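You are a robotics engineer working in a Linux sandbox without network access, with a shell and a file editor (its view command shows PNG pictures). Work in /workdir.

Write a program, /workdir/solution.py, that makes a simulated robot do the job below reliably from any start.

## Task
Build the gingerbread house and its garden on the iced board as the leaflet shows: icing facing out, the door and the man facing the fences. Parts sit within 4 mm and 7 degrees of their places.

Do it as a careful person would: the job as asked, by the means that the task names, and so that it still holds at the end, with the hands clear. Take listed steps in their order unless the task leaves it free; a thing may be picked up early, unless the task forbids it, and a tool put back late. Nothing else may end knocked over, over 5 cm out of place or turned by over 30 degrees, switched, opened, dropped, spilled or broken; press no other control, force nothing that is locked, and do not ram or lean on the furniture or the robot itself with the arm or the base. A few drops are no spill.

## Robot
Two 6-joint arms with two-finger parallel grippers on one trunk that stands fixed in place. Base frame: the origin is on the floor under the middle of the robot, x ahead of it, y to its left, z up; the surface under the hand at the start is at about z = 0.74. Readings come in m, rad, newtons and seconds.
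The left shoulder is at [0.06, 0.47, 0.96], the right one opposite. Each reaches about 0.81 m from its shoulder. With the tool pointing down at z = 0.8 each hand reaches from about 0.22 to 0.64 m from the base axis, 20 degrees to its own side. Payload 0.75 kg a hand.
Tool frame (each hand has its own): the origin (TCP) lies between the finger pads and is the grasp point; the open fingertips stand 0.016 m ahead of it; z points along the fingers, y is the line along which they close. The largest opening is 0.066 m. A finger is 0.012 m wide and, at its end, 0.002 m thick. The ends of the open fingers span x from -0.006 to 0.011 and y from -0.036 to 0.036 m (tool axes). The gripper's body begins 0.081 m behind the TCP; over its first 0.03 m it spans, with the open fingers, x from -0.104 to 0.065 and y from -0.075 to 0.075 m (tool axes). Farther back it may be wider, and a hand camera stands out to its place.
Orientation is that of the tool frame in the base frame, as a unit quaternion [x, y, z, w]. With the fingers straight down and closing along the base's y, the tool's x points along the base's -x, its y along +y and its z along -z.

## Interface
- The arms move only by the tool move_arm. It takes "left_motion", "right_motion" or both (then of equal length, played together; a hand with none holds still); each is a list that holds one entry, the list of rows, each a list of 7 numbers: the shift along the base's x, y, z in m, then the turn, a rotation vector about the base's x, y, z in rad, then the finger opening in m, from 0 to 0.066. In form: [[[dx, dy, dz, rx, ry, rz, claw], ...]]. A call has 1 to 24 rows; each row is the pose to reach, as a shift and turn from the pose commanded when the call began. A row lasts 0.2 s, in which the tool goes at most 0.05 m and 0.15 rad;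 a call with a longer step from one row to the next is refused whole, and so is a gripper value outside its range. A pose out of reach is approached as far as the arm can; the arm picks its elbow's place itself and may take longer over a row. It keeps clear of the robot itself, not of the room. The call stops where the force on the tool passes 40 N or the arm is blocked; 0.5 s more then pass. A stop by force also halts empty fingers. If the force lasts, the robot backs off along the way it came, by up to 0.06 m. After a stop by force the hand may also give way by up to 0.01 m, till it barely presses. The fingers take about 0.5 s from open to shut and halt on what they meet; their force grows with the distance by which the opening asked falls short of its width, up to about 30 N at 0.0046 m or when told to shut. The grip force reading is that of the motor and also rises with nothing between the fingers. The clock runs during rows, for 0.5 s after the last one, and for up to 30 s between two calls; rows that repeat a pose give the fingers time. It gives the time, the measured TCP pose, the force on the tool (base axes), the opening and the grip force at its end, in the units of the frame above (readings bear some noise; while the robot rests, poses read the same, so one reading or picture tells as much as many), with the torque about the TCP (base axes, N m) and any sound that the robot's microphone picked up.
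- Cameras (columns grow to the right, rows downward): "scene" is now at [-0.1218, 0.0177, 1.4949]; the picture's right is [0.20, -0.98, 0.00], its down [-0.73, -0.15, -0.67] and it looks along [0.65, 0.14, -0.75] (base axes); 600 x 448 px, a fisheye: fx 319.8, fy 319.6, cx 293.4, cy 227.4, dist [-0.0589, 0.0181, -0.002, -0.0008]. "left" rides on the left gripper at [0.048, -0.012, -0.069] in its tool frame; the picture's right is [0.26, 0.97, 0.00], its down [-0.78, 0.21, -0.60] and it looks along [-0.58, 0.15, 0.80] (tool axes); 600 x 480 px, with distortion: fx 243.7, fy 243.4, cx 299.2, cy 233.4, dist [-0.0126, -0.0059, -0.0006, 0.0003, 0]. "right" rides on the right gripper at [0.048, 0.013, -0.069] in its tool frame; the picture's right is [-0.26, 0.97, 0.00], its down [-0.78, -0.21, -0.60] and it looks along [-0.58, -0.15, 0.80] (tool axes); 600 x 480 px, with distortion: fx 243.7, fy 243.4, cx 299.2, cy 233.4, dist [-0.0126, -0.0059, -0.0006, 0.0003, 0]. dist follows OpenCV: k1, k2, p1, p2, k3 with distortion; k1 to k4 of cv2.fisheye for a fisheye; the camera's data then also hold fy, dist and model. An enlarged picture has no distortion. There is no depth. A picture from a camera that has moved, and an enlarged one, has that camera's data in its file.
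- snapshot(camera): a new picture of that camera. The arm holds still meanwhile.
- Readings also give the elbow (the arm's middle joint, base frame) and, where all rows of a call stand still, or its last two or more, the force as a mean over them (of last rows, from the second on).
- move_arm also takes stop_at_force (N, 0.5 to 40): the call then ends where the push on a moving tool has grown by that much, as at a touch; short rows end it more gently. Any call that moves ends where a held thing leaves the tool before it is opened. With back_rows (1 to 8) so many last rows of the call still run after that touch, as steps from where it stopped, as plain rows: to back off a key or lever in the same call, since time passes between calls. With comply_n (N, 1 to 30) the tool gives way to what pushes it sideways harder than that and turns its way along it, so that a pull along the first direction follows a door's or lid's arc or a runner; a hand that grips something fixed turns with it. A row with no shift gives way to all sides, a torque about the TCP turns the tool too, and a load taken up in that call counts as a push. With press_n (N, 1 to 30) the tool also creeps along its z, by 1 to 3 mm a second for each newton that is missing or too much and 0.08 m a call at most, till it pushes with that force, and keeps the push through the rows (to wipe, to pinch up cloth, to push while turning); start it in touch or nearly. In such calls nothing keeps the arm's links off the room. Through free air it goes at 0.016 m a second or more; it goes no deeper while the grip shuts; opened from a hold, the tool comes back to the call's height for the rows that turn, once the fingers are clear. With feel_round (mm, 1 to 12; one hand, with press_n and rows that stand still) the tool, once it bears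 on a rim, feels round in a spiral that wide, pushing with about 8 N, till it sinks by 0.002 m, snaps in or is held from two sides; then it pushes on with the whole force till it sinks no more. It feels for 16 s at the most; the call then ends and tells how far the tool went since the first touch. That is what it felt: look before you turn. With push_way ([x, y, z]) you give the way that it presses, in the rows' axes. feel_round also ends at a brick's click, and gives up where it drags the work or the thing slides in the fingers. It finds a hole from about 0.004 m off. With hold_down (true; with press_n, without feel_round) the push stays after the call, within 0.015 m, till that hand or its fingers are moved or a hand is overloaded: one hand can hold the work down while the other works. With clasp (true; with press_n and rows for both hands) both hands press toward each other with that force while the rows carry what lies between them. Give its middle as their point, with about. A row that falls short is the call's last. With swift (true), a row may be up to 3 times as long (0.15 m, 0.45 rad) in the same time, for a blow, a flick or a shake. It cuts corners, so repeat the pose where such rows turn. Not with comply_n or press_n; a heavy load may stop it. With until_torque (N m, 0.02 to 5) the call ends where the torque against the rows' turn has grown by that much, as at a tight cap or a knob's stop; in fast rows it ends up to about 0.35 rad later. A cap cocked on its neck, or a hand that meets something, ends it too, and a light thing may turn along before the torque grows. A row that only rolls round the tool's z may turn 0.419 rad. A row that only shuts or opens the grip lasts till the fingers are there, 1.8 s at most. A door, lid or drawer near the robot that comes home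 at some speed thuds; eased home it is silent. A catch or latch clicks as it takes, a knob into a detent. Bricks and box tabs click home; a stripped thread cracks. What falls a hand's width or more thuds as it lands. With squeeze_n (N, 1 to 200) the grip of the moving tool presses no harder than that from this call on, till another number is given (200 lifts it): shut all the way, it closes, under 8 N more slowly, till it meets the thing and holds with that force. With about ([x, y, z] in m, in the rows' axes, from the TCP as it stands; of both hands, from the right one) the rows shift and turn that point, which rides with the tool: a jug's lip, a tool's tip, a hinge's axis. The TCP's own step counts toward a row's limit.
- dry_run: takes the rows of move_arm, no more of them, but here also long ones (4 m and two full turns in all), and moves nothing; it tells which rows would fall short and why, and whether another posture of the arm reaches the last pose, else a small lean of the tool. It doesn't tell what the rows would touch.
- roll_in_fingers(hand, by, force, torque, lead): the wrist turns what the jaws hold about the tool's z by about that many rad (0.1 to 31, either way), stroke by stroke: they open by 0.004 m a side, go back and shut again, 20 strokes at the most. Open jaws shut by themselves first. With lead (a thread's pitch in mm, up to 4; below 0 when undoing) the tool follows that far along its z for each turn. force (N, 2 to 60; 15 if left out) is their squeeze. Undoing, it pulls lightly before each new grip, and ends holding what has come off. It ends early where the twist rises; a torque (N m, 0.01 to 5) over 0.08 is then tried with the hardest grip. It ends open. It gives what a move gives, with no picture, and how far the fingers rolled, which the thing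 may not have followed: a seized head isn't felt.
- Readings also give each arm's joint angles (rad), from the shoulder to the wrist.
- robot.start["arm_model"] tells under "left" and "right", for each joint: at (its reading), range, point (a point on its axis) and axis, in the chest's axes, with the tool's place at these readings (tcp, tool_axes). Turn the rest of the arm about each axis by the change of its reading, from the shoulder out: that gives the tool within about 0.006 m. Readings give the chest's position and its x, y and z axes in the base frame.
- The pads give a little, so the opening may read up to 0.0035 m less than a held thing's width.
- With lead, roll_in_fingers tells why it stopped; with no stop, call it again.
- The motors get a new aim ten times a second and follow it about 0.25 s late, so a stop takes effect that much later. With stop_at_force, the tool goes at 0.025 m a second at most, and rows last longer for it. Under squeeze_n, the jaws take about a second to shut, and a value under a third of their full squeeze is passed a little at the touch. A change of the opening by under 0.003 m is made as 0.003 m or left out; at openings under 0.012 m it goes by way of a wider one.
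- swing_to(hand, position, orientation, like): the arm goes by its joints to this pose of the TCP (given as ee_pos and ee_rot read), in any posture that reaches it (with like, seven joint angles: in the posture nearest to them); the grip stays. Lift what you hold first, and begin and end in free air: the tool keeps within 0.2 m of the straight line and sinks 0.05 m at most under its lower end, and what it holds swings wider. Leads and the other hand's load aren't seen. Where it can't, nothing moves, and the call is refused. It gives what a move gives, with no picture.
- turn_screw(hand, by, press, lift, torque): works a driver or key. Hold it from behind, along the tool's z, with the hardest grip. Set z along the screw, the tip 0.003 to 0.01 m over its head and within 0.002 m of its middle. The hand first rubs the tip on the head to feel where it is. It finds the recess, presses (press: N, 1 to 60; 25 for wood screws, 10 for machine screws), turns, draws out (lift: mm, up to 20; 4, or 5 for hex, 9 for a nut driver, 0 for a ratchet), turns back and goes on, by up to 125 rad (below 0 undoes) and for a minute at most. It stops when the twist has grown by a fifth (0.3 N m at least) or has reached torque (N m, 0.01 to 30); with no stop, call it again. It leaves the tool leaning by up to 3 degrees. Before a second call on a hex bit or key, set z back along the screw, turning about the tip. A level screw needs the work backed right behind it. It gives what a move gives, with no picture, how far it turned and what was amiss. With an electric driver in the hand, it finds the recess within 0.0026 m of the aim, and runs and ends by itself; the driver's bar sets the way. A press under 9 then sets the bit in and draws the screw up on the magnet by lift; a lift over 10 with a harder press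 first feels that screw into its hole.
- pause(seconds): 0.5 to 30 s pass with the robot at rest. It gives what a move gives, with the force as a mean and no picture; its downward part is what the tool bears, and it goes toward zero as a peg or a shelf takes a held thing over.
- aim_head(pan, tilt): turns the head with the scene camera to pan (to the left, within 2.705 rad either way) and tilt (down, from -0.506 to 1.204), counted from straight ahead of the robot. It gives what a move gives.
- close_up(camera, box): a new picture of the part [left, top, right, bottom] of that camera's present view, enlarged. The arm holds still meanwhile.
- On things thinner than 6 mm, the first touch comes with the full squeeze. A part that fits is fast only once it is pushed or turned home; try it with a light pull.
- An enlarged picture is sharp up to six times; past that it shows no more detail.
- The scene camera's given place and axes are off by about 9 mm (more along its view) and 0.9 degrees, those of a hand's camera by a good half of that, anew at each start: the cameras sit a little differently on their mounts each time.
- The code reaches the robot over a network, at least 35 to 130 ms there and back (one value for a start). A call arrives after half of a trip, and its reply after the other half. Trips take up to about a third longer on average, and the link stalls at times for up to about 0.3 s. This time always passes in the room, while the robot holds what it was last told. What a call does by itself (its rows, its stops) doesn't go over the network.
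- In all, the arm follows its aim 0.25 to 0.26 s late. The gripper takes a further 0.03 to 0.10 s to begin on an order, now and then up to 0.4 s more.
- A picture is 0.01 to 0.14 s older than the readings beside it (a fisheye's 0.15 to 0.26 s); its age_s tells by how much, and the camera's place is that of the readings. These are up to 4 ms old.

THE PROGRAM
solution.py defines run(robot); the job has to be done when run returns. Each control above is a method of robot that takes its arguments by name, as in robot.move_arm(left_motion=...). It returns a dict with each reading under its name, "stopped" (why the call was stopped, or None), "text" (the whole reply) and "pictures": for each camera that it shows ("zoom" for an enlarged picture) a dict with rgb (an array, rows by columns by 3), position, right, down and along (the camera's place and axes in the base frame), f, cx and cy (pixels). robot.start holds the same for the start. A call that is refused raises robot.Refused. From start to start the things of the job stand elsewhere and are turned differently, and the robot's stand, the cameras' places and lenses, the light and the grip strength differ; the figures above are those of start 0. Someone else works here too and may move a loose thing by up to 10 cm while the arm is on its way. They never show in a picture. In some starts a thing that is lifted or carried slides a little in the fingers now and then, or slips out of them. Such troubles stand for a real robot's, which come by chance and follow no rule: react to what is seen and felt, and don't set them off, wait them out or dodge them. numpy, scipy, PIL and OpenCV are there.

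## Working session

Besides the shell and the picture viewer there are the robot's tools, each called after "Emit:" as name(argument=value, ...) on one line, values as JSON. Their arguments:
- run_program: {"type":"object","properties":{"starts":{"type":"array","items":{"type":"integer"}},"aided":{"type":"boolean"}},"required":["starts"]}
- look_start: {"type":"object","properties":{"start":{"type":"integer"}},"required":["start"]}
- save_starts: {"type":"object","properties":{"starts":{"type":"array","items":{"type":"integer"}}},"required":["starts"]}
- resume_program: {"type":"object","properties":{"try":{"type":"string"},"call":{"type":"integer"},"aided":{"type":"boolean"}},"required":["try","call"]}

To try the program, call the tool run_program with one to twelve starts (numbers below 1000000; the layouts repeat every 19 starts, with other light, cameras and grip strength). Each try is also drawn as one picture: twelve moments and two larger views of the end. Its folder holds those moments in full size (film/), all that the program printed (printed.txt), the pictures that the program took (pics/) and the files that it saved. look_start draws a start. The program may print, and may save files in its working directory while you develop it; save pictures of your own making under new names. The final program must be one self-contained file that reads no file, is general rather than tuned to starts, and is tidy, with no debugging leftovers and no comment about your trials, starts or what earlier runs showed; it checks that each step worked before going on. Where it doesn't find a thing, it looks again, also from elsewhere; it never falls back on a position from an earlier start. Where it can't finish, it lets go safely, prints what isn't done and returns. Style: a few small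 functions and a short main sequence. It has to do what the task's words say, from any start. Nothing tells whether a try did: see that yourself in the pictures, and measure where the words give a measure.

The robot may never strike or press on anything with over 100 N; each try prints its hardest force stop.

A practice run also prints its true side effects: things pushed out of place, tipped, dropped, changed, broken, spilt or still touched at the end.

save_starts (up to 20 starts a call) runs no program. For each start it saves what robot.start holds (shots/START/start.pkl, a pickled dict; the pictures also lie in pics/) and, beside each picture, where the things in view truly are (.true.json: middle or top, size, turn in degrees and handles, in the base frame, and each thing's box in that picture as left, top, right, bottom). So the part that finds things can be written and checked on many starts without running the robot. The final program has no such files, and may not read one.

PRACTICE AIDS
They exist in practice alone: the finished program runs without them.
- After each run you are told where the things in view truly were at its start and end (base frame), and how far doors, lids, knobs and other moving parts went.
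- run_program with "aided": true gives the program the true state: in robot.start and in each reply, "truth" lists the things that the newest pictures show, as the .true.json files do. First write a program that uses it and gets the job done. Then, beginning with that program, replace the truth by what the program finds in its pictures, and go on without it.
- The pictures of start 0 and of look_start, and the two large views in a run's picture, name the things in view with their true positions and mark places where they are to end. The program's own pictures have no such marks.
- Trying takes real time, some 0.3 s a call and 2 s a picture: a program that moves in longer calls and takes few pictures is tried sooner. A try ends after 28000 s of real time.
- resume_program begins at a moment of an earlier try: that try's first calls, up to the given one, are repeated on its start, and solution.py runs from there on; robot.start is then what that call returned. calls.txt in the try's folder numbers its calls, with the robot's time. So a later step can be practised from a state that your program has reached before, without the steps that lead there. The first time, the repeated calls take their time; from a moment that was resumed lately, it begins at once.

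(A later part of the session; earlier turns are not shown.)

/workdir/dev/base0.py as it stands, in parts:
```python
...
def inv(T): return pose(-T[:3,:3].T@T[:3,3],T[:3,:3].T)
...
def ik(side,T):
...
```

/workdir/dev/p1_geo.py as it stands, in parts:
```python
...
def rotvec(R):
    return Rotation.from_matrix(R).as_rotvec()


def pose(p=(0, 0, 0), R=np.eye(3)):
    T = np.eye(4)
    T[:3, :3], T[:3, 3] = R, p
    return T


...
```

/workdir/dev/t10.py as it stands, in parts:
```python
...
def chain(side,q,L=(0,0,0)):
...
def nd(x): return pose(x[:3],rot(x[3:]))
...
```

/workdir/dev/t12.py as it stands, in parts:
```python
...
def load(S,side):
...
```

View /workdir/pics/m.png

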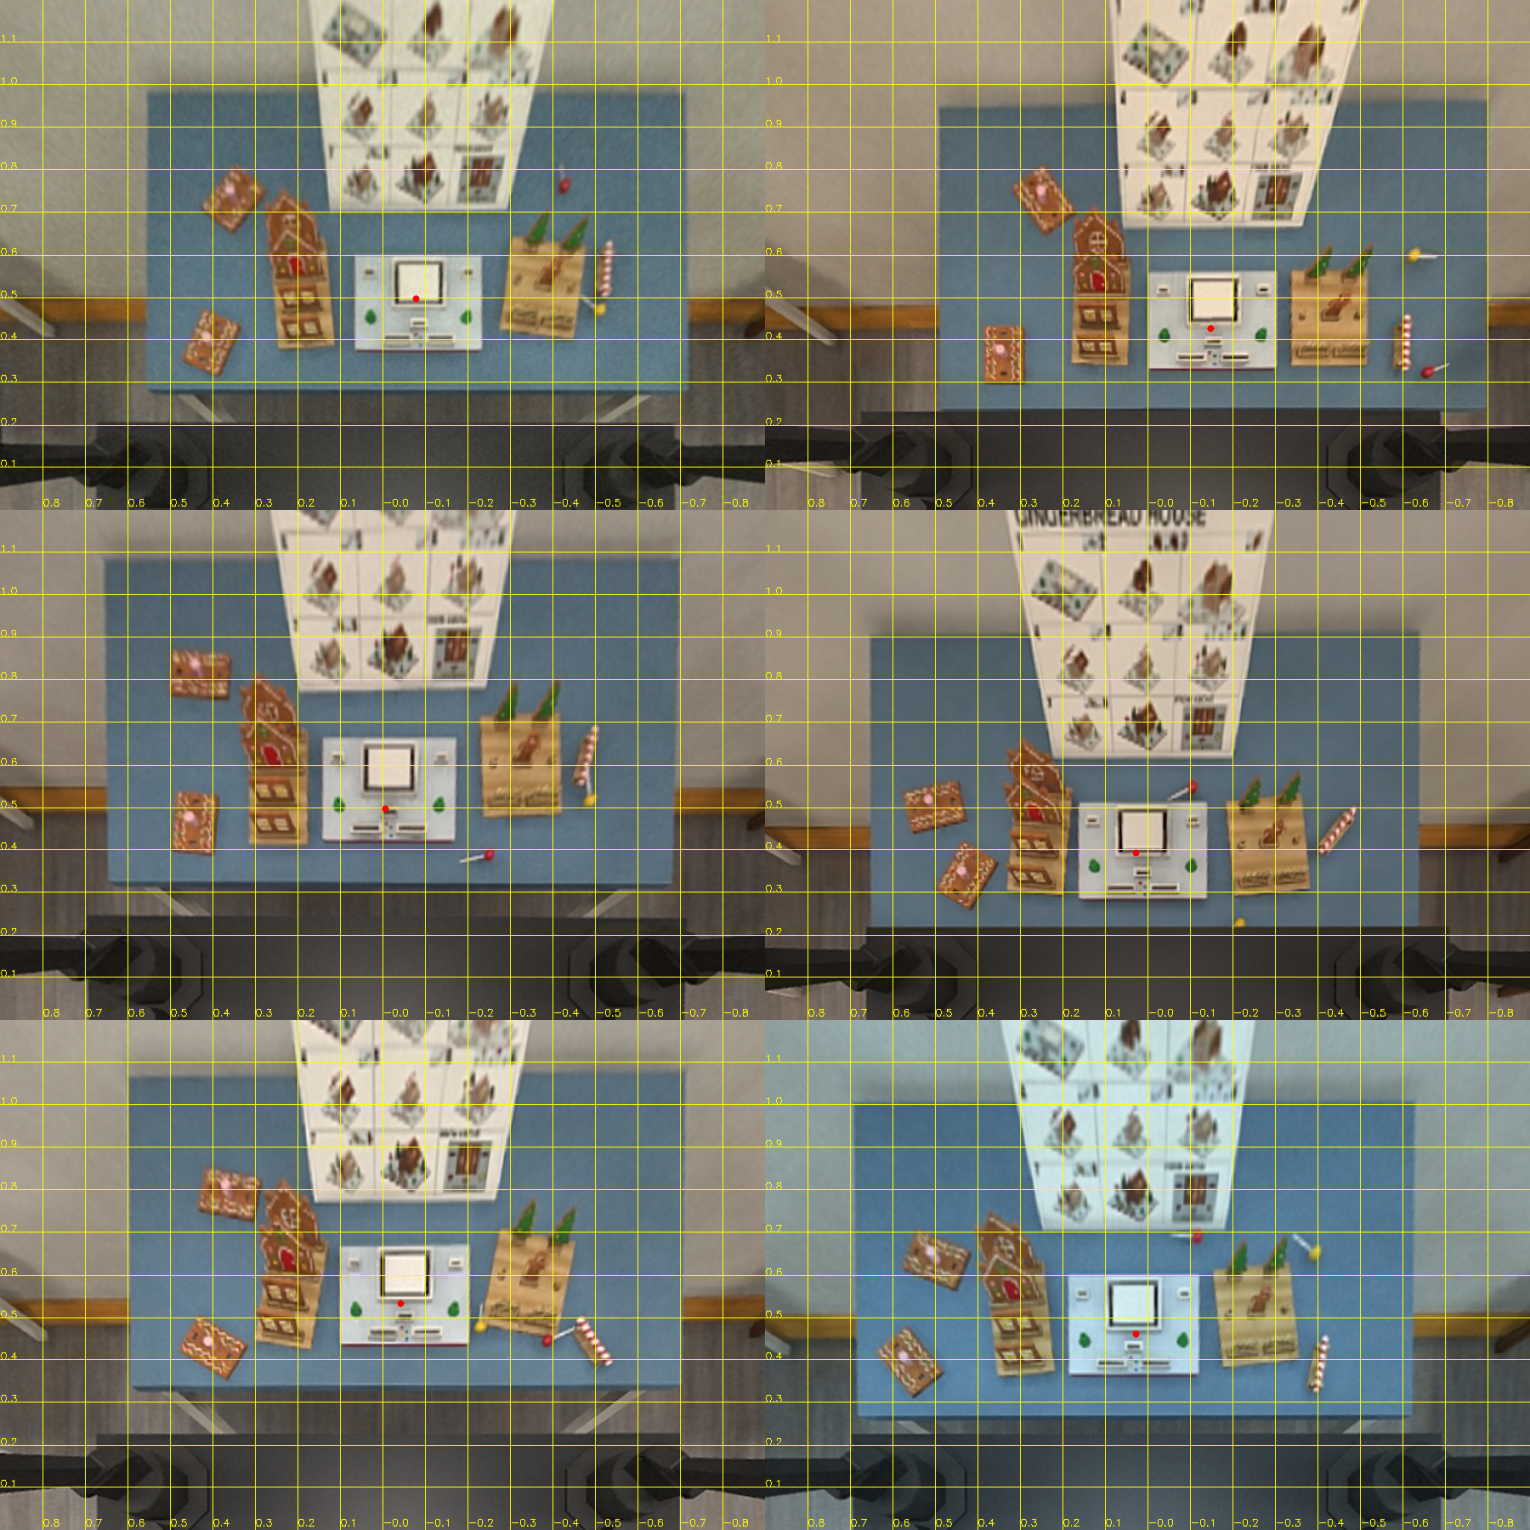

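```bash
cd /workdir/dev; cat > t17.py <<'EOF'
from t10 import *
def camT(p):
    U,_,V=np.linalg.svd(np.column_stack([p['right'],p['down'],p['along']])); return pose(p['position'],U@V)
sets=[]
for S in(4,8,12,13):
    res=pickle.load(open(f'arm{S}.pkl','rb')); L=pickle.load(open(f'/workdir/runs/006_start{S}/log.pkl','rb'))
    for side in('left','right'):
        rs=[r for r in res if r['side']==side and r['q'][2]>0.4 and r['q'][4]>0.3]
        Ms=[inv(r['R'])@camT(L[r['i']]['pic']) for r in rs]
        M=pose(np.mean([m[:3,3] for m in Ms],0),Rotation.from_matrix([m[:3,:3] for m in Ms]).mean().as_matrix())
        if S==4: print(side,M[:3,3]*1e3,M[:3,0]*1e4,M[:3,2]*1e4,np.std([m[:3,3] for m in Ms],0)*1e3)
        for r in rs:
            r['qs']=dict(pose=ik(side,r['R']),joint=r['q'],cam=ik(side,camT(L[r['i']]['pic'])@inv(M))); r['qs']['mix']=(r['qs']['pose']+r['q'])/2
        sets.append((side,rs))
print(L[30]['pic']['position'],L[30]['pic']['right'])
def model(side,q,x):
    tau=chain(side,q)[1]
    T,_=chain(side,q+x[:6]+x[6:12]*tau,x[12:15]); return pose([.45,0,.8])@nd(x[15:21])@pose([-.45,0,-.8])@T@nd(x[21:27])
names=['off']*6+['flex']*6+['link']*3+['base']*6+['tool']*6
sc=np.r_[[57.3]*12,[1e3]*6,[57.3]*3,[1e3]*3,[57.3]*3]
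def run(src,own,shared):
    own=np.array(own)/sc+1e-9; shared=np.array(shared)/sc+1e-9; xs=np.zeros((8,27)); c=np.zeros(27)
    W=1/np.array([.0004]*3+[.002]*3)/2
    for it in range(3):
        H=np.diag(1/np.r_[np.tile(own,8),shared]**2); g=-np.diag(H)*np.r_[xs.ravel(),c]; E=[]
        for k,(side,rs) in enumerate(sets):
            sg=np.ones(27)
            if side=='right': sg[[16,18,20,22,24,26]]=-1
            x=xs[k]+c*sg
            for r in rs[::2]:
                f=lambda x:(lambda T:np.r_[r['H'][:3,3]-T[:3,3],rotvec(r['H'][:3,:3]@T[:3,:3].T)])(model(side,r['qs'][src],x))
                e=f(x); E.append(e)
                if 'J' not in r or (it==1 and 'J2' not in r): r['J']=np.array([(e-f(x+d))/1e-6 for d in np.eye(27)*1e-6]).T; r.update({'J2':1} if it else {})
                J=np.zeros((6,27*9)); J[:,27*k:27*k+27]=r['J']; J[:,-27:]=r['J']*sg
                H+=(J.T*W**2)@J; g+=(J.T*W**2)@e
        d=np.linalg.solve(H,g); xs+=d[:-27].reshape(8,27); c+=d[-27:]
    print(src,np.std(E,0)*([1e3]*3+[57.3]*3)); return xs*sc,c*sc
full=[1.5,.7,.7,3,2,4]+[0,.03,.1,.3,.3,1]+[.5,.5,.2]+[3,3,3,.3,.3,.4]+[.3]*3+[.1]*3
sh=[0]*6+[0,.1,.2,.5,.5,2]+[1,1,1]+[2,2,2,.2,.2,.2]+[1]*3+[.3]*3
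for src in('pose','joint','cam','mix'): xs,c=run(src,full,sh)
print(xs,c)
lean=[1.5,.7,.7,3,2,4]+[0]*6+[0]*3+[3,3,3,.3,.3,.4]+[0]*6
xs,c=run('mix',lean,sh); print(c)
xs,c=run('mix',lean,[0]*6+[0,.1,.2,.5,.5,2]+[0]*3+[2,2,2,.2,.2,.2]+[1]*3+[.3]*3); print(xs[:,:6],xs[:,15:21],c)
xs,c=run('mix',lean,[0]*15+[2,2,2,.2,.2,.2]+[1]*3+[.3]*3); print(c)
EOF
timeout 550 python t17.py
```

```text
left [ 47.83 -12.54 -69.2 ] [2563.91 9665.73    0.11] [-5765.21  1529.17  8026.46] [0.45 0.4  0.23]
right [ 48.38  12.9  -68.59] [-2555.89  9667.85     0.76] [-5767.27 -1525.33  8025.71] [0.31 0.29 0.21]
[0.54 0.08 1.  ] [-0.33 -0.94 -0.03]
pose [0.26 0.23 0.27 0.08 0.09 0.06]
joint [0.37 0.32 0.46 0.08 0.09 0.07]
cam [0.24 0.21 0.26 0.06 0.07 0.03]
mix [0.29 0.25 0.32 0.07 0.08 0.05]
[[ 0.56 -0.12 -0.2  -1.12 -0.95  0.1   0.   -0.    0.04  0.05 -0.04 -0.38 -0.18 -0.09 -0.   -3.31  0.85 -1.25 -0.01  0.11  0.34  0.07  0.09 -0.05  0.01 -0.01 -0.  ]
 [ 0.87 -0.08 -0.02 -1.89 -1.16  1.86  0.    0.    0.03  0.12  0.03  0.14 -0.08 -0.01 -0.   -3.1  -1.42 -0.96 -0.19 -0.05 -0.22 -0.06  0.13 -0.04  0.01 -0.01  0.  ]
 [ 0.03 -0.1  -0.02  0.01 -0.15  0.79  0.    0.   -0.01  0.03  0.03  0.13 -0.1  -0.12 -0.   -1.33  0.87 -0.78  0.06  0.08  0.09  0.07  0.11  0.02  0.01 -0.02 -0.  ]
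 [ 1.04  0.03  0.31 -3.1  -0.46  2.5   0.   -0.01 -0.02  0.02  0.02  0.18 -0.14 -0.08 -0.01 -0.53  0.49 -0.46 -0.17 -0.01 -0.06  0.    0.16  0.05 -0.01 -0.03  0.  ]
 [-0.57  0.   -0.43  0.74  2.69 -3.96  0.    0.01 -0.   -0.03  0.04  0.2   0.    0.13  0.01  3.   -1.16 -1.19 -0.04  0.16 -0.26  0.08  0.13  0.05 -0.01  0.02  0.  ]
 [ 0.74  0.06 -0.19 -2.19  0.32 -3.57  0.    0.01 -0.02 -0.09  0.01  0.01  0.23 -0.04  0.01 -1.02  0.28 -2.12 -0.09  0.   -0.13 -0.07  0.11 -0.02 -0.02  0.01 -0.  ]
 [ 0.2  -0.23  0.36 -1.89  2.12  5.1   0.   -0.01 -0.03  0.02 -0.04 -0.05  0.03  0.02 -0.01  3.92 -2.94 -1.41  0.06  0.23 -0.23 -0.1   0.06  0.06 -0.02  0.03 -0.  ]
 [-1.5  -0.25  0.62  3.31  1.47 -3.64  0.   -0.    0.01 -0.14 -0.05 -0.02  0.17  0.03 -0.01  3.46 -0.06  1.37  0.06 -0.19  0.41  0.08 -0.01 -0.07 -0.01 -0.01 -0.  ]] [ 0.   -0.    0.   -0.    0.   -0.    0.   -0.   -0.06 -0.07  0.02  0.85 -0.3  -0.66 -0.49  0.49 -0.74 -3.02  0.2   0.15 -0.02  0.76  0.04 -0.09  0.16 -0.19  0.  ]
mix [0.31 0.26 0.34 0.08 0.09 0.06]
[ 0.   -0.    0.   -0.    0.   -0.    0.   -0.01 -0.06 -0.07 -0.    0.85 -0.35 -0.7  -0.48  0.51 -0.75 -3.    0.2   0.15 -0.02  0.78  0.04 -0.12  0.16 -0.19  0.  ]
mix [0.32 0.28 0.33 0.08 0.09 0.06]
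[[ 0.56 -0.19 -0.16 -1.11 -0.93  0.11]
 [ 0.86 -0.18 -0.   -1.86 -1.15  1.85]
 [ 0.03 -0.18 -0.11  0.01 -0.13  0.8 ]
 [ 1.03 -0.18  0.23 -3.09 -0.47  2.49]
 [-0.57 -0.02 -0.48  0.76  2.7  -3.91]
 [ 0.73  0.02 -0.3  -2.19  0.3  -3.6 ]
 [ 0.21 -0.42  0.21 -1.89  2.12  5.14]
 [-1.5  -0.33  0.65  3.29  1.46 -3.64]] [[-3.72  1.33 -1.31  0.    0.11  0.34]
 [-3.56 -1.92 -1.43 -0.25 -0.02 -0.22]
 [-1.54  1.1  -0.88  0.06  0.09  0.09]
 [-0.66  0.37 -0.54 -0.16 -0.01 -0.07]
 [ 3.22 -1.06 -1.02 -0.04  0.12 -0.3 ]
 [-1.01  0.45 -1.39 -0.06 -0.01 -0.15]
 [ 3.92 -2.8  -1.61  0.06  0.24 -0.25]
 [ 3.57  0.12  2.32  0.13 -0.23  0.4 ]] [ 0.   -0.    0.   -0.    0.   -0.    0.   -0.   -0.02 -0.06 -0.01  0.87 -0.   -0.   -0.    0.1  -0.2  -2.61  0.19  0.13 -0.02  0.72  0.05  0.38  0.16 -0.19  0.  ]
mix [0.31 0.28 0.33 0.08 0.09 0.06]
[ 0.   -0.   -0.   -0.    0.   -0.    0.   -0.   -0.   -0.   -0.    0.   -0.   -0.   -0.    0.2  -0.33 -2.27  0.16  0.11 -0.02  0.71  0.05  0.43  0.16 -0.19  0.  ]
```

```bash
cd /workdir; ls -la . dev runs | head -120; wc -l dev/*.py
```

```text
.:
total 80
drwxr-xr-x  7 agent agent  4096 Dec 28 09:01 .
drwxr-xr-x 22 root  root   4096 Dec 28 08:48 ..
drwxr-xr-x  2 agent agent  4096 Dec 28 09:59 dev
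-rw-r--r--  1 agent agent   727 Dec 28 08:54 lay.py
-rw-r--r--  1 agent agent 33130 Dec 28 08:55 lay.txt
-rw-r--r--  1 agent agent   628 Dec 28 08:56 mont.py
drwxr-xr-x  2 agent agent  4096 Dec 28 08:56 pics
drwxr-xr-x 21 agent agent  4096 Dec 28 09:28 runs
drwxr-xr-x 21 agent agent  4096 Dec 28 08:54 shots
-rw-r--r--  1 agent agent  7774 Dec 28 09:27 solution.py
drwxr-xr-x  3 agent agent  4096 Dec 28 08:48 start0

dev:
total 48056
drwxr-xr-x 2 agent agent     4096 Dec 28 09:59 .
drwxr-xr-x 7 agent agent     4096 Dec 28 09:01 ..
-rw-r--r-- 1 agent agent   156647 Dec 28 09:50 arm12.pkl
-rw-r--r-- 1 agent agent   156647 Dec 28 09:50 arm13.pkl
-rw-r--r-- 1 agent agent   156647 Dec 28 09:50 arm4.pkl
-rw-r--r-- 1 agent agent   156647 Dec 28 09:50 arm8.pkl
-rw-r--r-- 1 agent agent     4452 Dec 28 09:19 ba.py
-rw-r--r-- 1 agent agent     7305 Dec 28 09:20 ba2.pkl
-rw-r--r-- 1 agent agent 23762972 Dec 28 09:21 ba4.pkl
-rw-r--r-- 1 agent agent 24632943 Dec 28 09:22 ba5.pkl
-rw-r--r-- 1 agent agent     4917 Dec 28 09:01 base0.py
-rw-r--r-- 1 agent agent      979 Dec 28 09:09 devlib.py
-rw-r--r-- 1 agent agent     2442 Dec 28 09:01 e1.py
-rw-r--r-- 1 agent agent     2857 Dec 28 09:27 e2.py
-rw-r--r-- 1 agent agent     7739 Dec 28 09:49 fing.pkl
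-rw-r--r-- 1 agent agent     8145 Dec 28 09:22 models0.py
-rw-r--r-- 1 agent agent     3188 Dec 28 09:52 o1.txt
-rw-r--r-- 1 agent agent     3176 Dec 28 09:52 o2.txt
-rw-r--r-- 1 agent agent     1901 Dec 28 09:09 p1_geo.py
-rw-r--r-- 1 agent agent     4862 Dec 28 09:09 p2_solid.py
-rw-r--r-- 1 agent agent    10436 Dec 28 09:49 p4_eye.py
-rw-r--r-- 1 agent agent     1172 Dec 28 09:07 rect.py
-rw-r--r-- 1 agent agent      863 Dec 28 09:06 show.py
-rw-r--r-- 1 agent agent      685 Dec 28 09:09 t1.py
-rw-r--r-- 1 agent agent     2671 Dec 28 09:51 t10.py
-rw-r--r-- 1 agent agent      812 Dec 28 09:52 t11.py
-rw-r--r-- 1 agent agent     2112 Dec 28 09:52 t12.py
-rw-r--r-- 1 agent agent      812 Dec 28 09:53 t13.py
-rw-r--r-- 1 agent agent     2784 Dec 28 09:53 t14.py
-rw-r--r-- 1 agent agent     1093 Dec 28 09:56 t15.py
-rw-r--r-- 1 agent agent     1209 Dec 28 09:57 t16.py
-rw-r--r-- 1 agent agent     2751 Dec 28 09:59 t17.py
-rw-r--r-- 1 agent agent      680 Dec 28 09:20 t2.py
-rw-r--r-- 1 agent agent      790 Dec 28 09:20 t3.py
-rw-r--r-- 1 agent agent     2144 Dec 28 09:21 t4.py
-rw-r--r-- 1 agent agent     1697 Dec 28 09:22 t5.py
-rw-r--r-- 1 agent agent      752 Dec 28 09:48 t6.py
-rw-r--r-- 1 agent agent     2793 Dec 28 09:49 t7.py
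-rw-r--r-- 1 agent agent     1701 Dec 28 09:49 t8.py
-rw-r--r-- 1 agent agent      339 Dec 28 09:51 t9.py

runs:
total 84
drwxr-xr-x 21 agent agent 4096 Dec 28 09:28 .
drwxr-xr-x  7 agent agent 4096 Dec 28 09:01 ..
drwxr-xr-x  3 agent agent 4096 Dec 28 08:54 002_start1
drwxr-xr-x  4 agent agent 4096 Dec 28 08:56 003_start0
drwxr-xr-x  4 agent agent 4096 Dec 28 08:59 004_start19
drwxr-xr-x  4 agent agent 4096 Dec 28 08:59 004_start20
drwxr-xr-x  4 agent agent 4096 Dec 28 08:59 004_start21
drwxr-xr-x  4 agent agent 4096 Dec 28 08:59 004_start22
drwxr-xr-x  4 agent agent 4096 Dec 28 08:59 004_start23
drwxr-xr-x  4 agent agent 4096 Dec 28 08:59 004_start24
drwxr-xr-x  4 agent agent 4096 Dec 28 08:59 004_start25
drwxr-xr-x  4 agent agent 4096 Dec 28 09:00 004_start26
drwxr-xr-x  4 agent agent 4096 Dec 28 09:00 004_start27
drwxr-xr-x  4 agent agent 4096 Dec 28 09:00 004_start28
drwxr-xr-x  4 agent agent 4096 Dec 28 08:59 004_start29
drwxr-xr-x  4 agent agent 4096 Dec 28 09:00 004_start30
drwxr-xr-x  4 agent agent 4096 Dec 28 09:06 005_start18
drwxr-xr-x  4 agent agent 4096 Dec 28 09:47 006_start12
drwxr-xr-x  4 agent agent 4096 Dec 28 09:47 006_start13
drwxr-xr-x  4 agent agent 4096 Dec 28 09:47 006_start4
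drwxr-xr-x  4 agent agent 4096 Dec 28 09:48 006_start8
   72 dev/ba.py
   92 dev/base0.py
   19 dev/devlib.py
   51 dev/e1.py
   54 dev/e2.py
   94 dev/models0.py
   80 dev/p1_geo.py
   91 dev/p2_solid.py
  181 dev/p4_eye.py
   16 dev/rect.py
   13 dev/show.py
   13 dev/t1.py
   44 dev/t10.py
   17 dev/t11.py
   35 dev/t12.py
   11 dev/t13.py
   41 dev/t14.py
   17 dev/t15.py
   16 dev/t16.py
   45 dev/t17.py
   12 dev/t2.py
   13 dev/t3.py
   31 dev/t4.py
   24 dev/t5.py
   10 dev/t6.py
   52 dev/t7.py
   27 dev/t8.py
    6 dev/t9.py
 1177 total
```

```bash
cd /workdir/dev; cat p1_geo.py p2_solid.py
```

```text
import itertools

import cv2
import numpy as np
from scipy.spatial import ConvexHull
from scipy.spatial.transform import Rotation

MM, DEG = 0.001, np.pi / 180
X, Y, Z = np.eye(3)
TABLE = 0.74


# ---------------------------------------------------------------- poses (4 x 4) and twists (shift, turn)

def unit(v):
    return np.asarray(v, float) / max(np.linalg.norm(v), 1e-12)


def rot(v):
    return cv2.Rodrigues(np.asarray(v, float))[0]


def rotvec(R):
    return Rotation.from_matrix(R).as_rotvec()


def pose(p=(0, 0, 0), R=np.eye(3)):
    T = np.eye(4)
    T[:3, :3], T[:3, 3] = R, p
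    return T


def inv(T):
    return pose(-T[:3, :3].T @ T[:3, 3], T[:3, :3].T)


def apply(T, points):
    return np.asarray(points) @ T[:3, :3].T + T[:3, 3]


def axes(z, y):
    """The axes with this z, and with y as near to this y as can be."""
    z = unit(z)
    y = unit(np.asarray(y) - z * np.dot(y, z))
    return np.column_stack([np.cross(y, z), y, z])


def nudge(twist):
    return pose(twist[:3], rot(twist[3:6]))


def twist_of(T):
    return np.r_[T[:3, 3], rotvec(T[:3, :3])]


def adjoint(T):
    """Carries a twist from the frame T into the frame that T is given in."""
    R = T[:3, :3]
    return np.block([[R, np.cross(T[:3, 3], R.T).T], [np.zeros((3, 3)), R]])


def shifted(T, d):
    return pose(T[:3, 3] + d, T[:3, :3])


def apart(A, B):
    """Distance and angle between two poses."""
    return np.linalg.norm(A[:3, 3] - B[:3, 3]), np.linalg.norm(rotvec(A[:3, :3] @ B[:3, :3].T))


def blend(A, B, t):
    turn = rotvec(B[:3, :3] @ A[:3, :3].T)
    return pose(A[:3, 3] + t * (B[:3, 3] - A[:3, 3]), rot(t * turn) @ A[:3, :3])


def spans(starts, counts):
    """The index ranges starts[i] .. starts[i] + counts[i] in one array, and where each begins in it."""
    first = np.cumsum(counts) - counts
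    return np.repeat(starts - first, counts) + np.arange(counts.sum()), first


# ---------------------------------------------------------------- solids made of coloured convex pieces

class Solid:
    def __init__(self, pieces):
        """pieces: pairs of corner points in mm and a colour."""
        planes, edges, corners = [], [], []
        for points, _ in pieces:
            hull = ConvexHull(np.asarray(points, float) * MM)
            base = sum(map(len, corners))
            corners.append(hull.points)
            planes.append(hull.equations[np.unique(hull.equations.round(6), axis=0, return_index=True)[1]])
            for i, k in itertools.product(range(len(hull.simplices)), range(3)):
                j = hull.neighbors[i, k]
                if i < j and hull.equations[i, :3] @ hull.equations[j, :3] < 0.9999:
                    edges.append((np.delete(hull.simplices[i], k) + base, hull.equations[[i, j]]))
        self.corners, self.planes = np.vstack(corners), np.vstack(planes)
        self.counts = np.array([len(p) for p in planes])
        self.starts = np.cumsum(self.counts) - self.counts
        self.colours = np.array([colour for _, colour in pieces], float)
        self.ends, self.faces = (np.array(v) for v in zip(*edges))
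        self.low, self.high = (np.array([f(c, 0) for c in corners]) for f in (np.min, np.max))
        self.box = np.array(list(itertools.product(*zip(self.low.min(0), self.high.max(0)))))
        self.centre = self.box.mean(0)
        self.radius = np.linalg.norm(self.corners - self.centre, axis=1).max()

    def cast(self, eye, rays):
        """For rays from the eye: how far along them the solid is hit, and the normal and colour there."""
        depth, normal, colour = np.full(len(rays), np.inf), np.zeros(rays.shape), np.zeros(rays.shape)
        near = np.flatnonzero(np.linalg.norm(np.cross(rays, self.centre - eye), axis=1)
                              < self.radius * np.linalg.norm(rays, axis=1))
        enter, leave = 0, np.inf
        for k in range(3):
            a, b = (np.outer(1 / (rays[near, k] + 1e-12), v[:, k] - eye[k]) for v in (self.low, self.high))
            enter, leave = np.maximum(enter, np.minimum(a, b)), np.minimum(leave, np.maximum(a, b))
        ray, piece = np.nonzero(enter <= leave)
        if not len(ray):
            return depth, normal, colour
        ray, counts = near[ray], self.counts[piece]
        index, first = spans(self.starts[piece], counts)
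        planes = self.planes[index]
        slope = np.einsum('ij,ij->i', planes[:, :3], np.repeat(rays[ray], counts, 0)) + 1e-12
        t = -(planes[:, :3] @ eye + planes[:, 3]) / slope
        enter = np.maximum.reduceat(np.where(slope < 0, t, -np.inf), first)
        leave = np.minimum.reduceat(np.where(slope > 0, t, np.inf), first)
        face = np.maximum.reduceat(np.where(t == np.repeat(enter, counts), index, 0), first)
        hits = np.flatnonzero((enter < leave) & (enter > 0))
        hits = hits[np.argsort(-enter[hits])]
        depth[ray[hits]], normal[ray[hits]] = enter[hits], self.planes[face[hits], :3]
        colour[ray[hits]] = self.colours[piece[hits]]
        return depth, normal, colour

    def lines(self, eye):
        """The edges that can show from the eye: outlines of the pieces, and creases that face it."""
        facing = self.faces[:, :, :3] @ eye + self.faces[:, :, 3] > 0
        crease = np.einsum('ij,ij->i', self.faces[:, 0, :3], self.faces[:, 1, :3]) < 0.85
        return self.ends[(facing[:, 0] != facing[:, 1]) | (facing[:, 0] & crease)]

    def distance(self, points, within):
        """A lower bound of each point's distance from the solid, worked out up to `within`."""
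        result = np.full(len(points), float(within))
        near = np.flatnonzero(np.all((points > self.box[0] - within) & (points < self.box[-1] + within), 1))
        if len(near):
            p = points[near, None]
            boxed = np.linalg.norm(np.maximum(0, np.maximum(self.low - p, p - self.high)), axis=2)
            sided = np.maximum.reduceat(p[:, 0] @ self.planes[:, :3].T + self.planes[:, 3], self.starts, axis=1)
            result[near] = np.where(boxed > 0, np.maximum(boxed, sided), sided).min(1).clip(max=within)
        return result


def box(x0, x1, y0, y1, z0, z1):
    return np.array(list(itertools.product((x0, x1), (y0, y1), (z0, z1))), float)


def slab(outline, y0=-4, y1=4):
    """A convex outline (x, z), drawn out along y."""
    return np.array([(x, y, z) for x, z in outline for y in (y0, y1)], float)


def circle(x, y, r, n=16):
    return [(x + r * np.cos(a), y + r * np.sin(a)) for a in np.arange(n) * 2 * np.pi / n]


def lathe(x, y, profile, n=20):
    """A convex profile (radius, z), turned about the upright through x, y."""
    return np.array([(*p, z) for r, z in profile for p in circle(x, y, r, n)])


def mirrored(points):
    return [np.asarray(points, float) * (side, 1, 1) for side in (1, -1)]
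```

```bash
cd /workdir/dev; cat p4_eye.py
```

```text
# ---------------------------------------------------------------- matching solids to a picture

class View:
    """An undistorted picture and the things (name: solid, pose) that are expected in it."""

    def __init__(self, picture, T, things, lens=0.0):
        self.T, self.things = T, things
        self.f, self.c = picture['f'] * (1 + lens), np.array([picture['cx'], picture['cy']])
        self.image = picture['rgb'].astype(np.float32)
        self.size = np.array(self.image.shape[1::-1])
        self.blurred, self.gain, self.stripes, self.plain = {}, np.ones(3), False, False

    def project(self, points):
        return points[..., :2] / np.maximum(points[..., 2:], 1e-3) * self.f + self.c

    def rays(self, pixels):
        return np.column_stack([(pixels - self.c) / self.f, np.ones(len(pixels))]) @ self.T[:3, :3].T

    def read(self, pixels, blur):
        """The picture's colours at these pixels, free of the camera's colour cast."""
        if blur not in self.blurred:
            self.blurred[blur] = cv2.GaussianBlur(self.image, (0, 0), blur)
        flat = pixels.reshape(len(pixels), -1, 2).astype(np.float32)
        found = cv2.remap(self.blurred[blur], flat, None, cv2.INTER_LINEAR, borderMode=cv2.BORDER_REPLICATE)
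        found = found.reshape(*pixels.shape[:-1], 3) / self.gain.astype(np.float32)
        if self.stripes:  # red counts as white
            found[..., 1:] += np.clip(found @ np.float32([1, -3, 2]), 0, np.maximum(found[..., 0] - found[..., 1], 0))[..., None]
        return found

    def expect(self, pixels):
        """The depth, shaded colour and thing's number that the solids give at these pixels."""
        rays = self.rays(pixels)
        depth, colour, which = np.full(len(rays), 9.0), np.tile(np.array(WALL, float), (len(rays), 1)), np.full(len(rays), -1)
        for k, (solid, T) in enumerate(self.things.values()):
            d, normal, c = solid.cast(apply(inv(T), self.T[:3, 3]), rays @ T[:3, :3])
            hit = d < depth
            depth[hit], which[hit] = d[hit], k
            colour[hit] = c[hit] * (0.65 + 0.7 * (normal[hit] @ T[2, :3]).clip(-0.2, 0.5))[:, None]
        return depth, colour, which

    def balance(self):
        """Finds the camera's brightness and colour cast from the things that fill the picture."""
        pixels = np.stack(np.meshgrid(*(np.arange(8, n, 16.0) for n in self.size)), -1).reshape(-1, 2)
        _, colour, which = self.expect(pixels)
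        self.gain, self.stripes = np.ones(3), False
        seen = self.read(pixels, 1.5)
        ratio = np.log((seen + 1) / (colour + 1))[(which >= 0) & (colour.max(1) > 70) & (seen.max(1) > 55)]
        if len(ratio) > 50:
            self.gain = np.exp(np.median(ratio - ratio[:, 1:2], 0) + np.median(ratio[:, 1]))

    def marks(self, name, T, most=450):
        """Points on the visible edges of a thing at the pose T, with the edges' normals and both sides' colours."""
        solid = self.things[name][0]
        self.things[name], self.stripes, self.plain = (solid, T), name.startswith('candy'), 'finger' in name
        local = inv(self.T) @ T
        ends = solid.lines(inv(local)[:3, 3])
        a, b = (apply(local, solid.corners[ends[:, k]]) for k in (0, 1))
        length = np.linalg.norm(b - a, axis=1) * self.f / np.maximum(np.minimum(a[:, 2], b[:, 2]), 0.05)
        total = np.cumsum(length)
        at = np.arange(1, total[-1], max(3.0, total[-1] / 6000))
        edge = np.searchsorted(total, at)
        part = (1 - (total[edge] - at) / length[edge])[:, None]
        points = a[edge] + part * (b - a)[edge]
        pixels = self.project(points)
        along = self.project(points + 1e-3 * (b - a)[edge]) - pixels
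        normals = along[:, ::-1] * (1, -1) / (np.linalg.norm(along, axis=1, keepdims=True) + 1e-12)
        keep = np.flatnonzero((points[:, 2] > 0.02) & np.all((pixels > 4) & (pixels < self.size - 5), 1))
        keep = keep[::len(keep) // (4 * most) + 1]
        keep = keep[self.expect(pixels[keep])[0] > points[keep, 2] - 0.4 * MM]
        sides = np.stack([self.expect(pixels[keep] + s * normals[keep])[1] for s in (-1.2, 1.2)], 1)
        strong = np.flatnonzero(np.linalg.norm(sides[:, 1] - sides[:, 0], axis=1) > 35)
        strong = strong[np.linspace(0, len(strong) - 1, min(most, len(strong))).astype(int)]
        keep = keep[strong]
        self.source = ends[edge[keep]], part[keep]
        return apply(inv(local), points[keep]), normals[keep], sides[strong]

    def motion(self, points, T):
        """Where the points of a thing at T show, and how they move with a twist of the thing and with the lens."""
        local = inv(self.T) @ T
        p = apply(local, points)
        pixels = self.project(p)
        flow = (local[:2, :3] - (p[:, :2] / p[:, 2:])[:, :, None] * local[2, :3]) * (self.f / p[:, 2])[:, None, None]
        return pixels, np.concatenate([flow, np.cross(points[:, None], flow), (pixels - self.c)[:, :, None]], 2)

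    def likeness(self, pixels, normals, sides, blur):
        """For each mark (rows) at each of its trial pixels (columns): the step in colour, and its worth from 0 to 1."""
        reach = (1.0 + blur) * normals[:, None]
        before, after = self.read(pixels - reach, blur), self.read(pixels + reach, blur)
        wanted = (sides[:, 1] - sides[:, 0]).astype(np.float32)
        size = np.linalg.norm(wanted, axis=1)
        step = ((after - before) @ (wanted / size[:, None])[:, :, None])[..., 0]
        miss = 0 if self.plain else sum(tint_miss(seen, sides[:, k], sides[:, 1 - k]) for k, seen in enumerate((before, after)))
        return step, np.clip(step / (0.45 * size[:, None]), 0, 1) * np.exp(-miss)


def tint(colours):
    """Hue and saturation in two numbers that hardly change with shade."""
    c = np.asarray(colours, np.float32) + np.float32(12)
    total = c[..., 0] + c[..., 1] + c[..., 2]
    return (c[..., 0] - c[..., 1]) / total, (c[..., 1] - c[..., 2]) / total


def tint_miss(seen, own, other):
    """How ill colours fit one side of an edge, where they may be mixed with some of the other side's."""
    (a, b), (a0, b0), (a1, b1) = tint(seen), tint(own[:, None]), tint((0.6 * own + 0.4 * other)[:, None])
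    da, db = a1 - a0, b1 - b0
    t = np.clip(((a - a0) * da + (b - b0) * db) / (da * da + db * db + 1e-6), -0.3, 1)
    return ((a - a0 - t * da) ** 2 + (b - b0 - t * db) ** 2) / (2 * 0.07 ** 2)


def rough_fit(view, name, T, prior):
    """Slides a thing's outline over the picture as far as the prior allows, coarse to fine; returns the best twist."""
    points, normals, sides = view.marks(name, T, 160)
    if len(points) < 15:
        return np.zeros(7)
    pixels, flow = view.motion(points, T)
    root = np.linalg.cholesky(prior + 1e-14 * np.eye(7))
    _, spread, modes = np.linalg.svd((flow @ root).reshape(-1, 7) / np.sqrt(len(points)), full_matrices=False)
    moves = (flow @ root @ modes.T).astype(np.float32)

    def search(start, pair, reach, blur):
        steps = [np.arange(-(n := int(min(reach, 3.3 * s) / (1.3 * blur))), n + 1) * 1.3 * blur / s if k in pair else [0]
                 for k, s in enumerate(spread)]
        trials = start + np.array(list(itertools.product(*steps)))
        worth = view.likeness(pixels[:, None] + (moves @ trials.T).transpose(0, 2, 1), normals, sides, blur)[1].mean(0)
        return trials, worth * (1 - 0.012 * (trials ** 2).sum(1))

    coarse = int(np.clip(spread[0] / 5, 1, 8))
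    trials, worth = search(np.zeros(7), (0, 1), 30 * coarse, coarse)
    rivals = []
    while len(rivals) < 4 and worth.max() > 0 and spread[0] > 1:
        best = trials[worth.argmax()]
        worth[np.linalg.norm((trials - best) * spread, axis=1) < 4 * coarse] = 0
        for blur in sorted({coarse, (coarse + 1) // 2, (coarse + 3) // 4, 1}, reverse=True):
            for pair in (2, 3), (4, 5), (0, 1):
                near, value = search(best, pair, (6 if blur == coarse else 4) * blur, blur)
                best = near[value.argmax()]
        rivals.append((value.max(), tuple(best)))
    return root @ modes.T @ max(rivals)[1] if rivals else np.zeros(7)


def edge_offsets(view, pixels, normals, sides, reach):
    """Each mark's three likeliest edges along its normal: their offsets in pixels and their worth."""
    t = np.arange(-reach - 1, reach + 2.0)
    step, worth = view.likeness(pixels[:, None] + t[:, None] * normals[:, None], normals, sides, 0.6)
    left, mid, right = step[:, :-2], step[:, 1:-1], step[:, 2:]
    worth = np.where((mid > left) & (mid >= right) & (mid > 9), worth[:, 1:-1], 0)
    offsets = t[1:-1] + np.clip(0.5 * (left - right) / np.minimum(left - 2 * mid + right, -1e-6), -0.5, 0.5)
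    order = np.argsort(-worth, axis=1)[:, :3]
    return np.take_along_axis(offsets, order, 1), np.take_along_axis(worth, order, 1)


def fit(view, name, T, prior):
    """Fits a thing to the picture. Returns its twist (and the lens error), the information that the picture
    holds about it, the share of its marks that were found, and the number of marks."""
    x = rough_fit(view, name, T, prior)
    stiffness = np.linalg.inv(prior + 1e-14 * np.eye(7))
    information, share, points = np.zeros((7, 7)), 0.0, ()
    for reach, widths in (8, (4, 3, 2, 1.5)), (4, (1.5, 1, 0.8)), (3, (0.8, 0.7)):
        if reach > 3:
            points, normals, sides = view.marks(name, T @ nudge(x))
        if len(points) < 15:
            return x, np.zeros((7, 7)), 0.0, len(points)
        pixels, flow = view.motion(points, T @ nudge(x))
        offsets, worth = edge_offsets(view, pixels + x[6] * flow[:, :, 6], normals, sides, reach)
        J, change = np.einsum('ij,ijk->ik', normals, flow), np.zeros(7)
        for width in np.repeat(widths, 2):
            miss = offsets - (J @ change)[:, None]
            weight = worth / (1 + (miss / width) ** 2) ** 2
            pick = np.arange(len(J)), weight.argmax(1)
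            weighted = J.T * weight[pick] / (1.0 * max(1, width)) ** 2
            information = weighted @ J
            change = np.linalg.solve(information + stiffness, weighted @ offsets[pick] - stiffness @ x)
        x = np.r_[twist_of(nudge(x) @ nudge(change)), x[6] + change[6]]
        found = (np.abs(miss[pick]) < 1.3) & (worth[pick] > 0.15)
        share = found.mean()
    view.things[name] = view.things[name][0], T @ nudge(x)
    view.last = points, normals, offsets[pick] - J @ change, weight[pick], found, sides
    return x, information, share, len(points)
```

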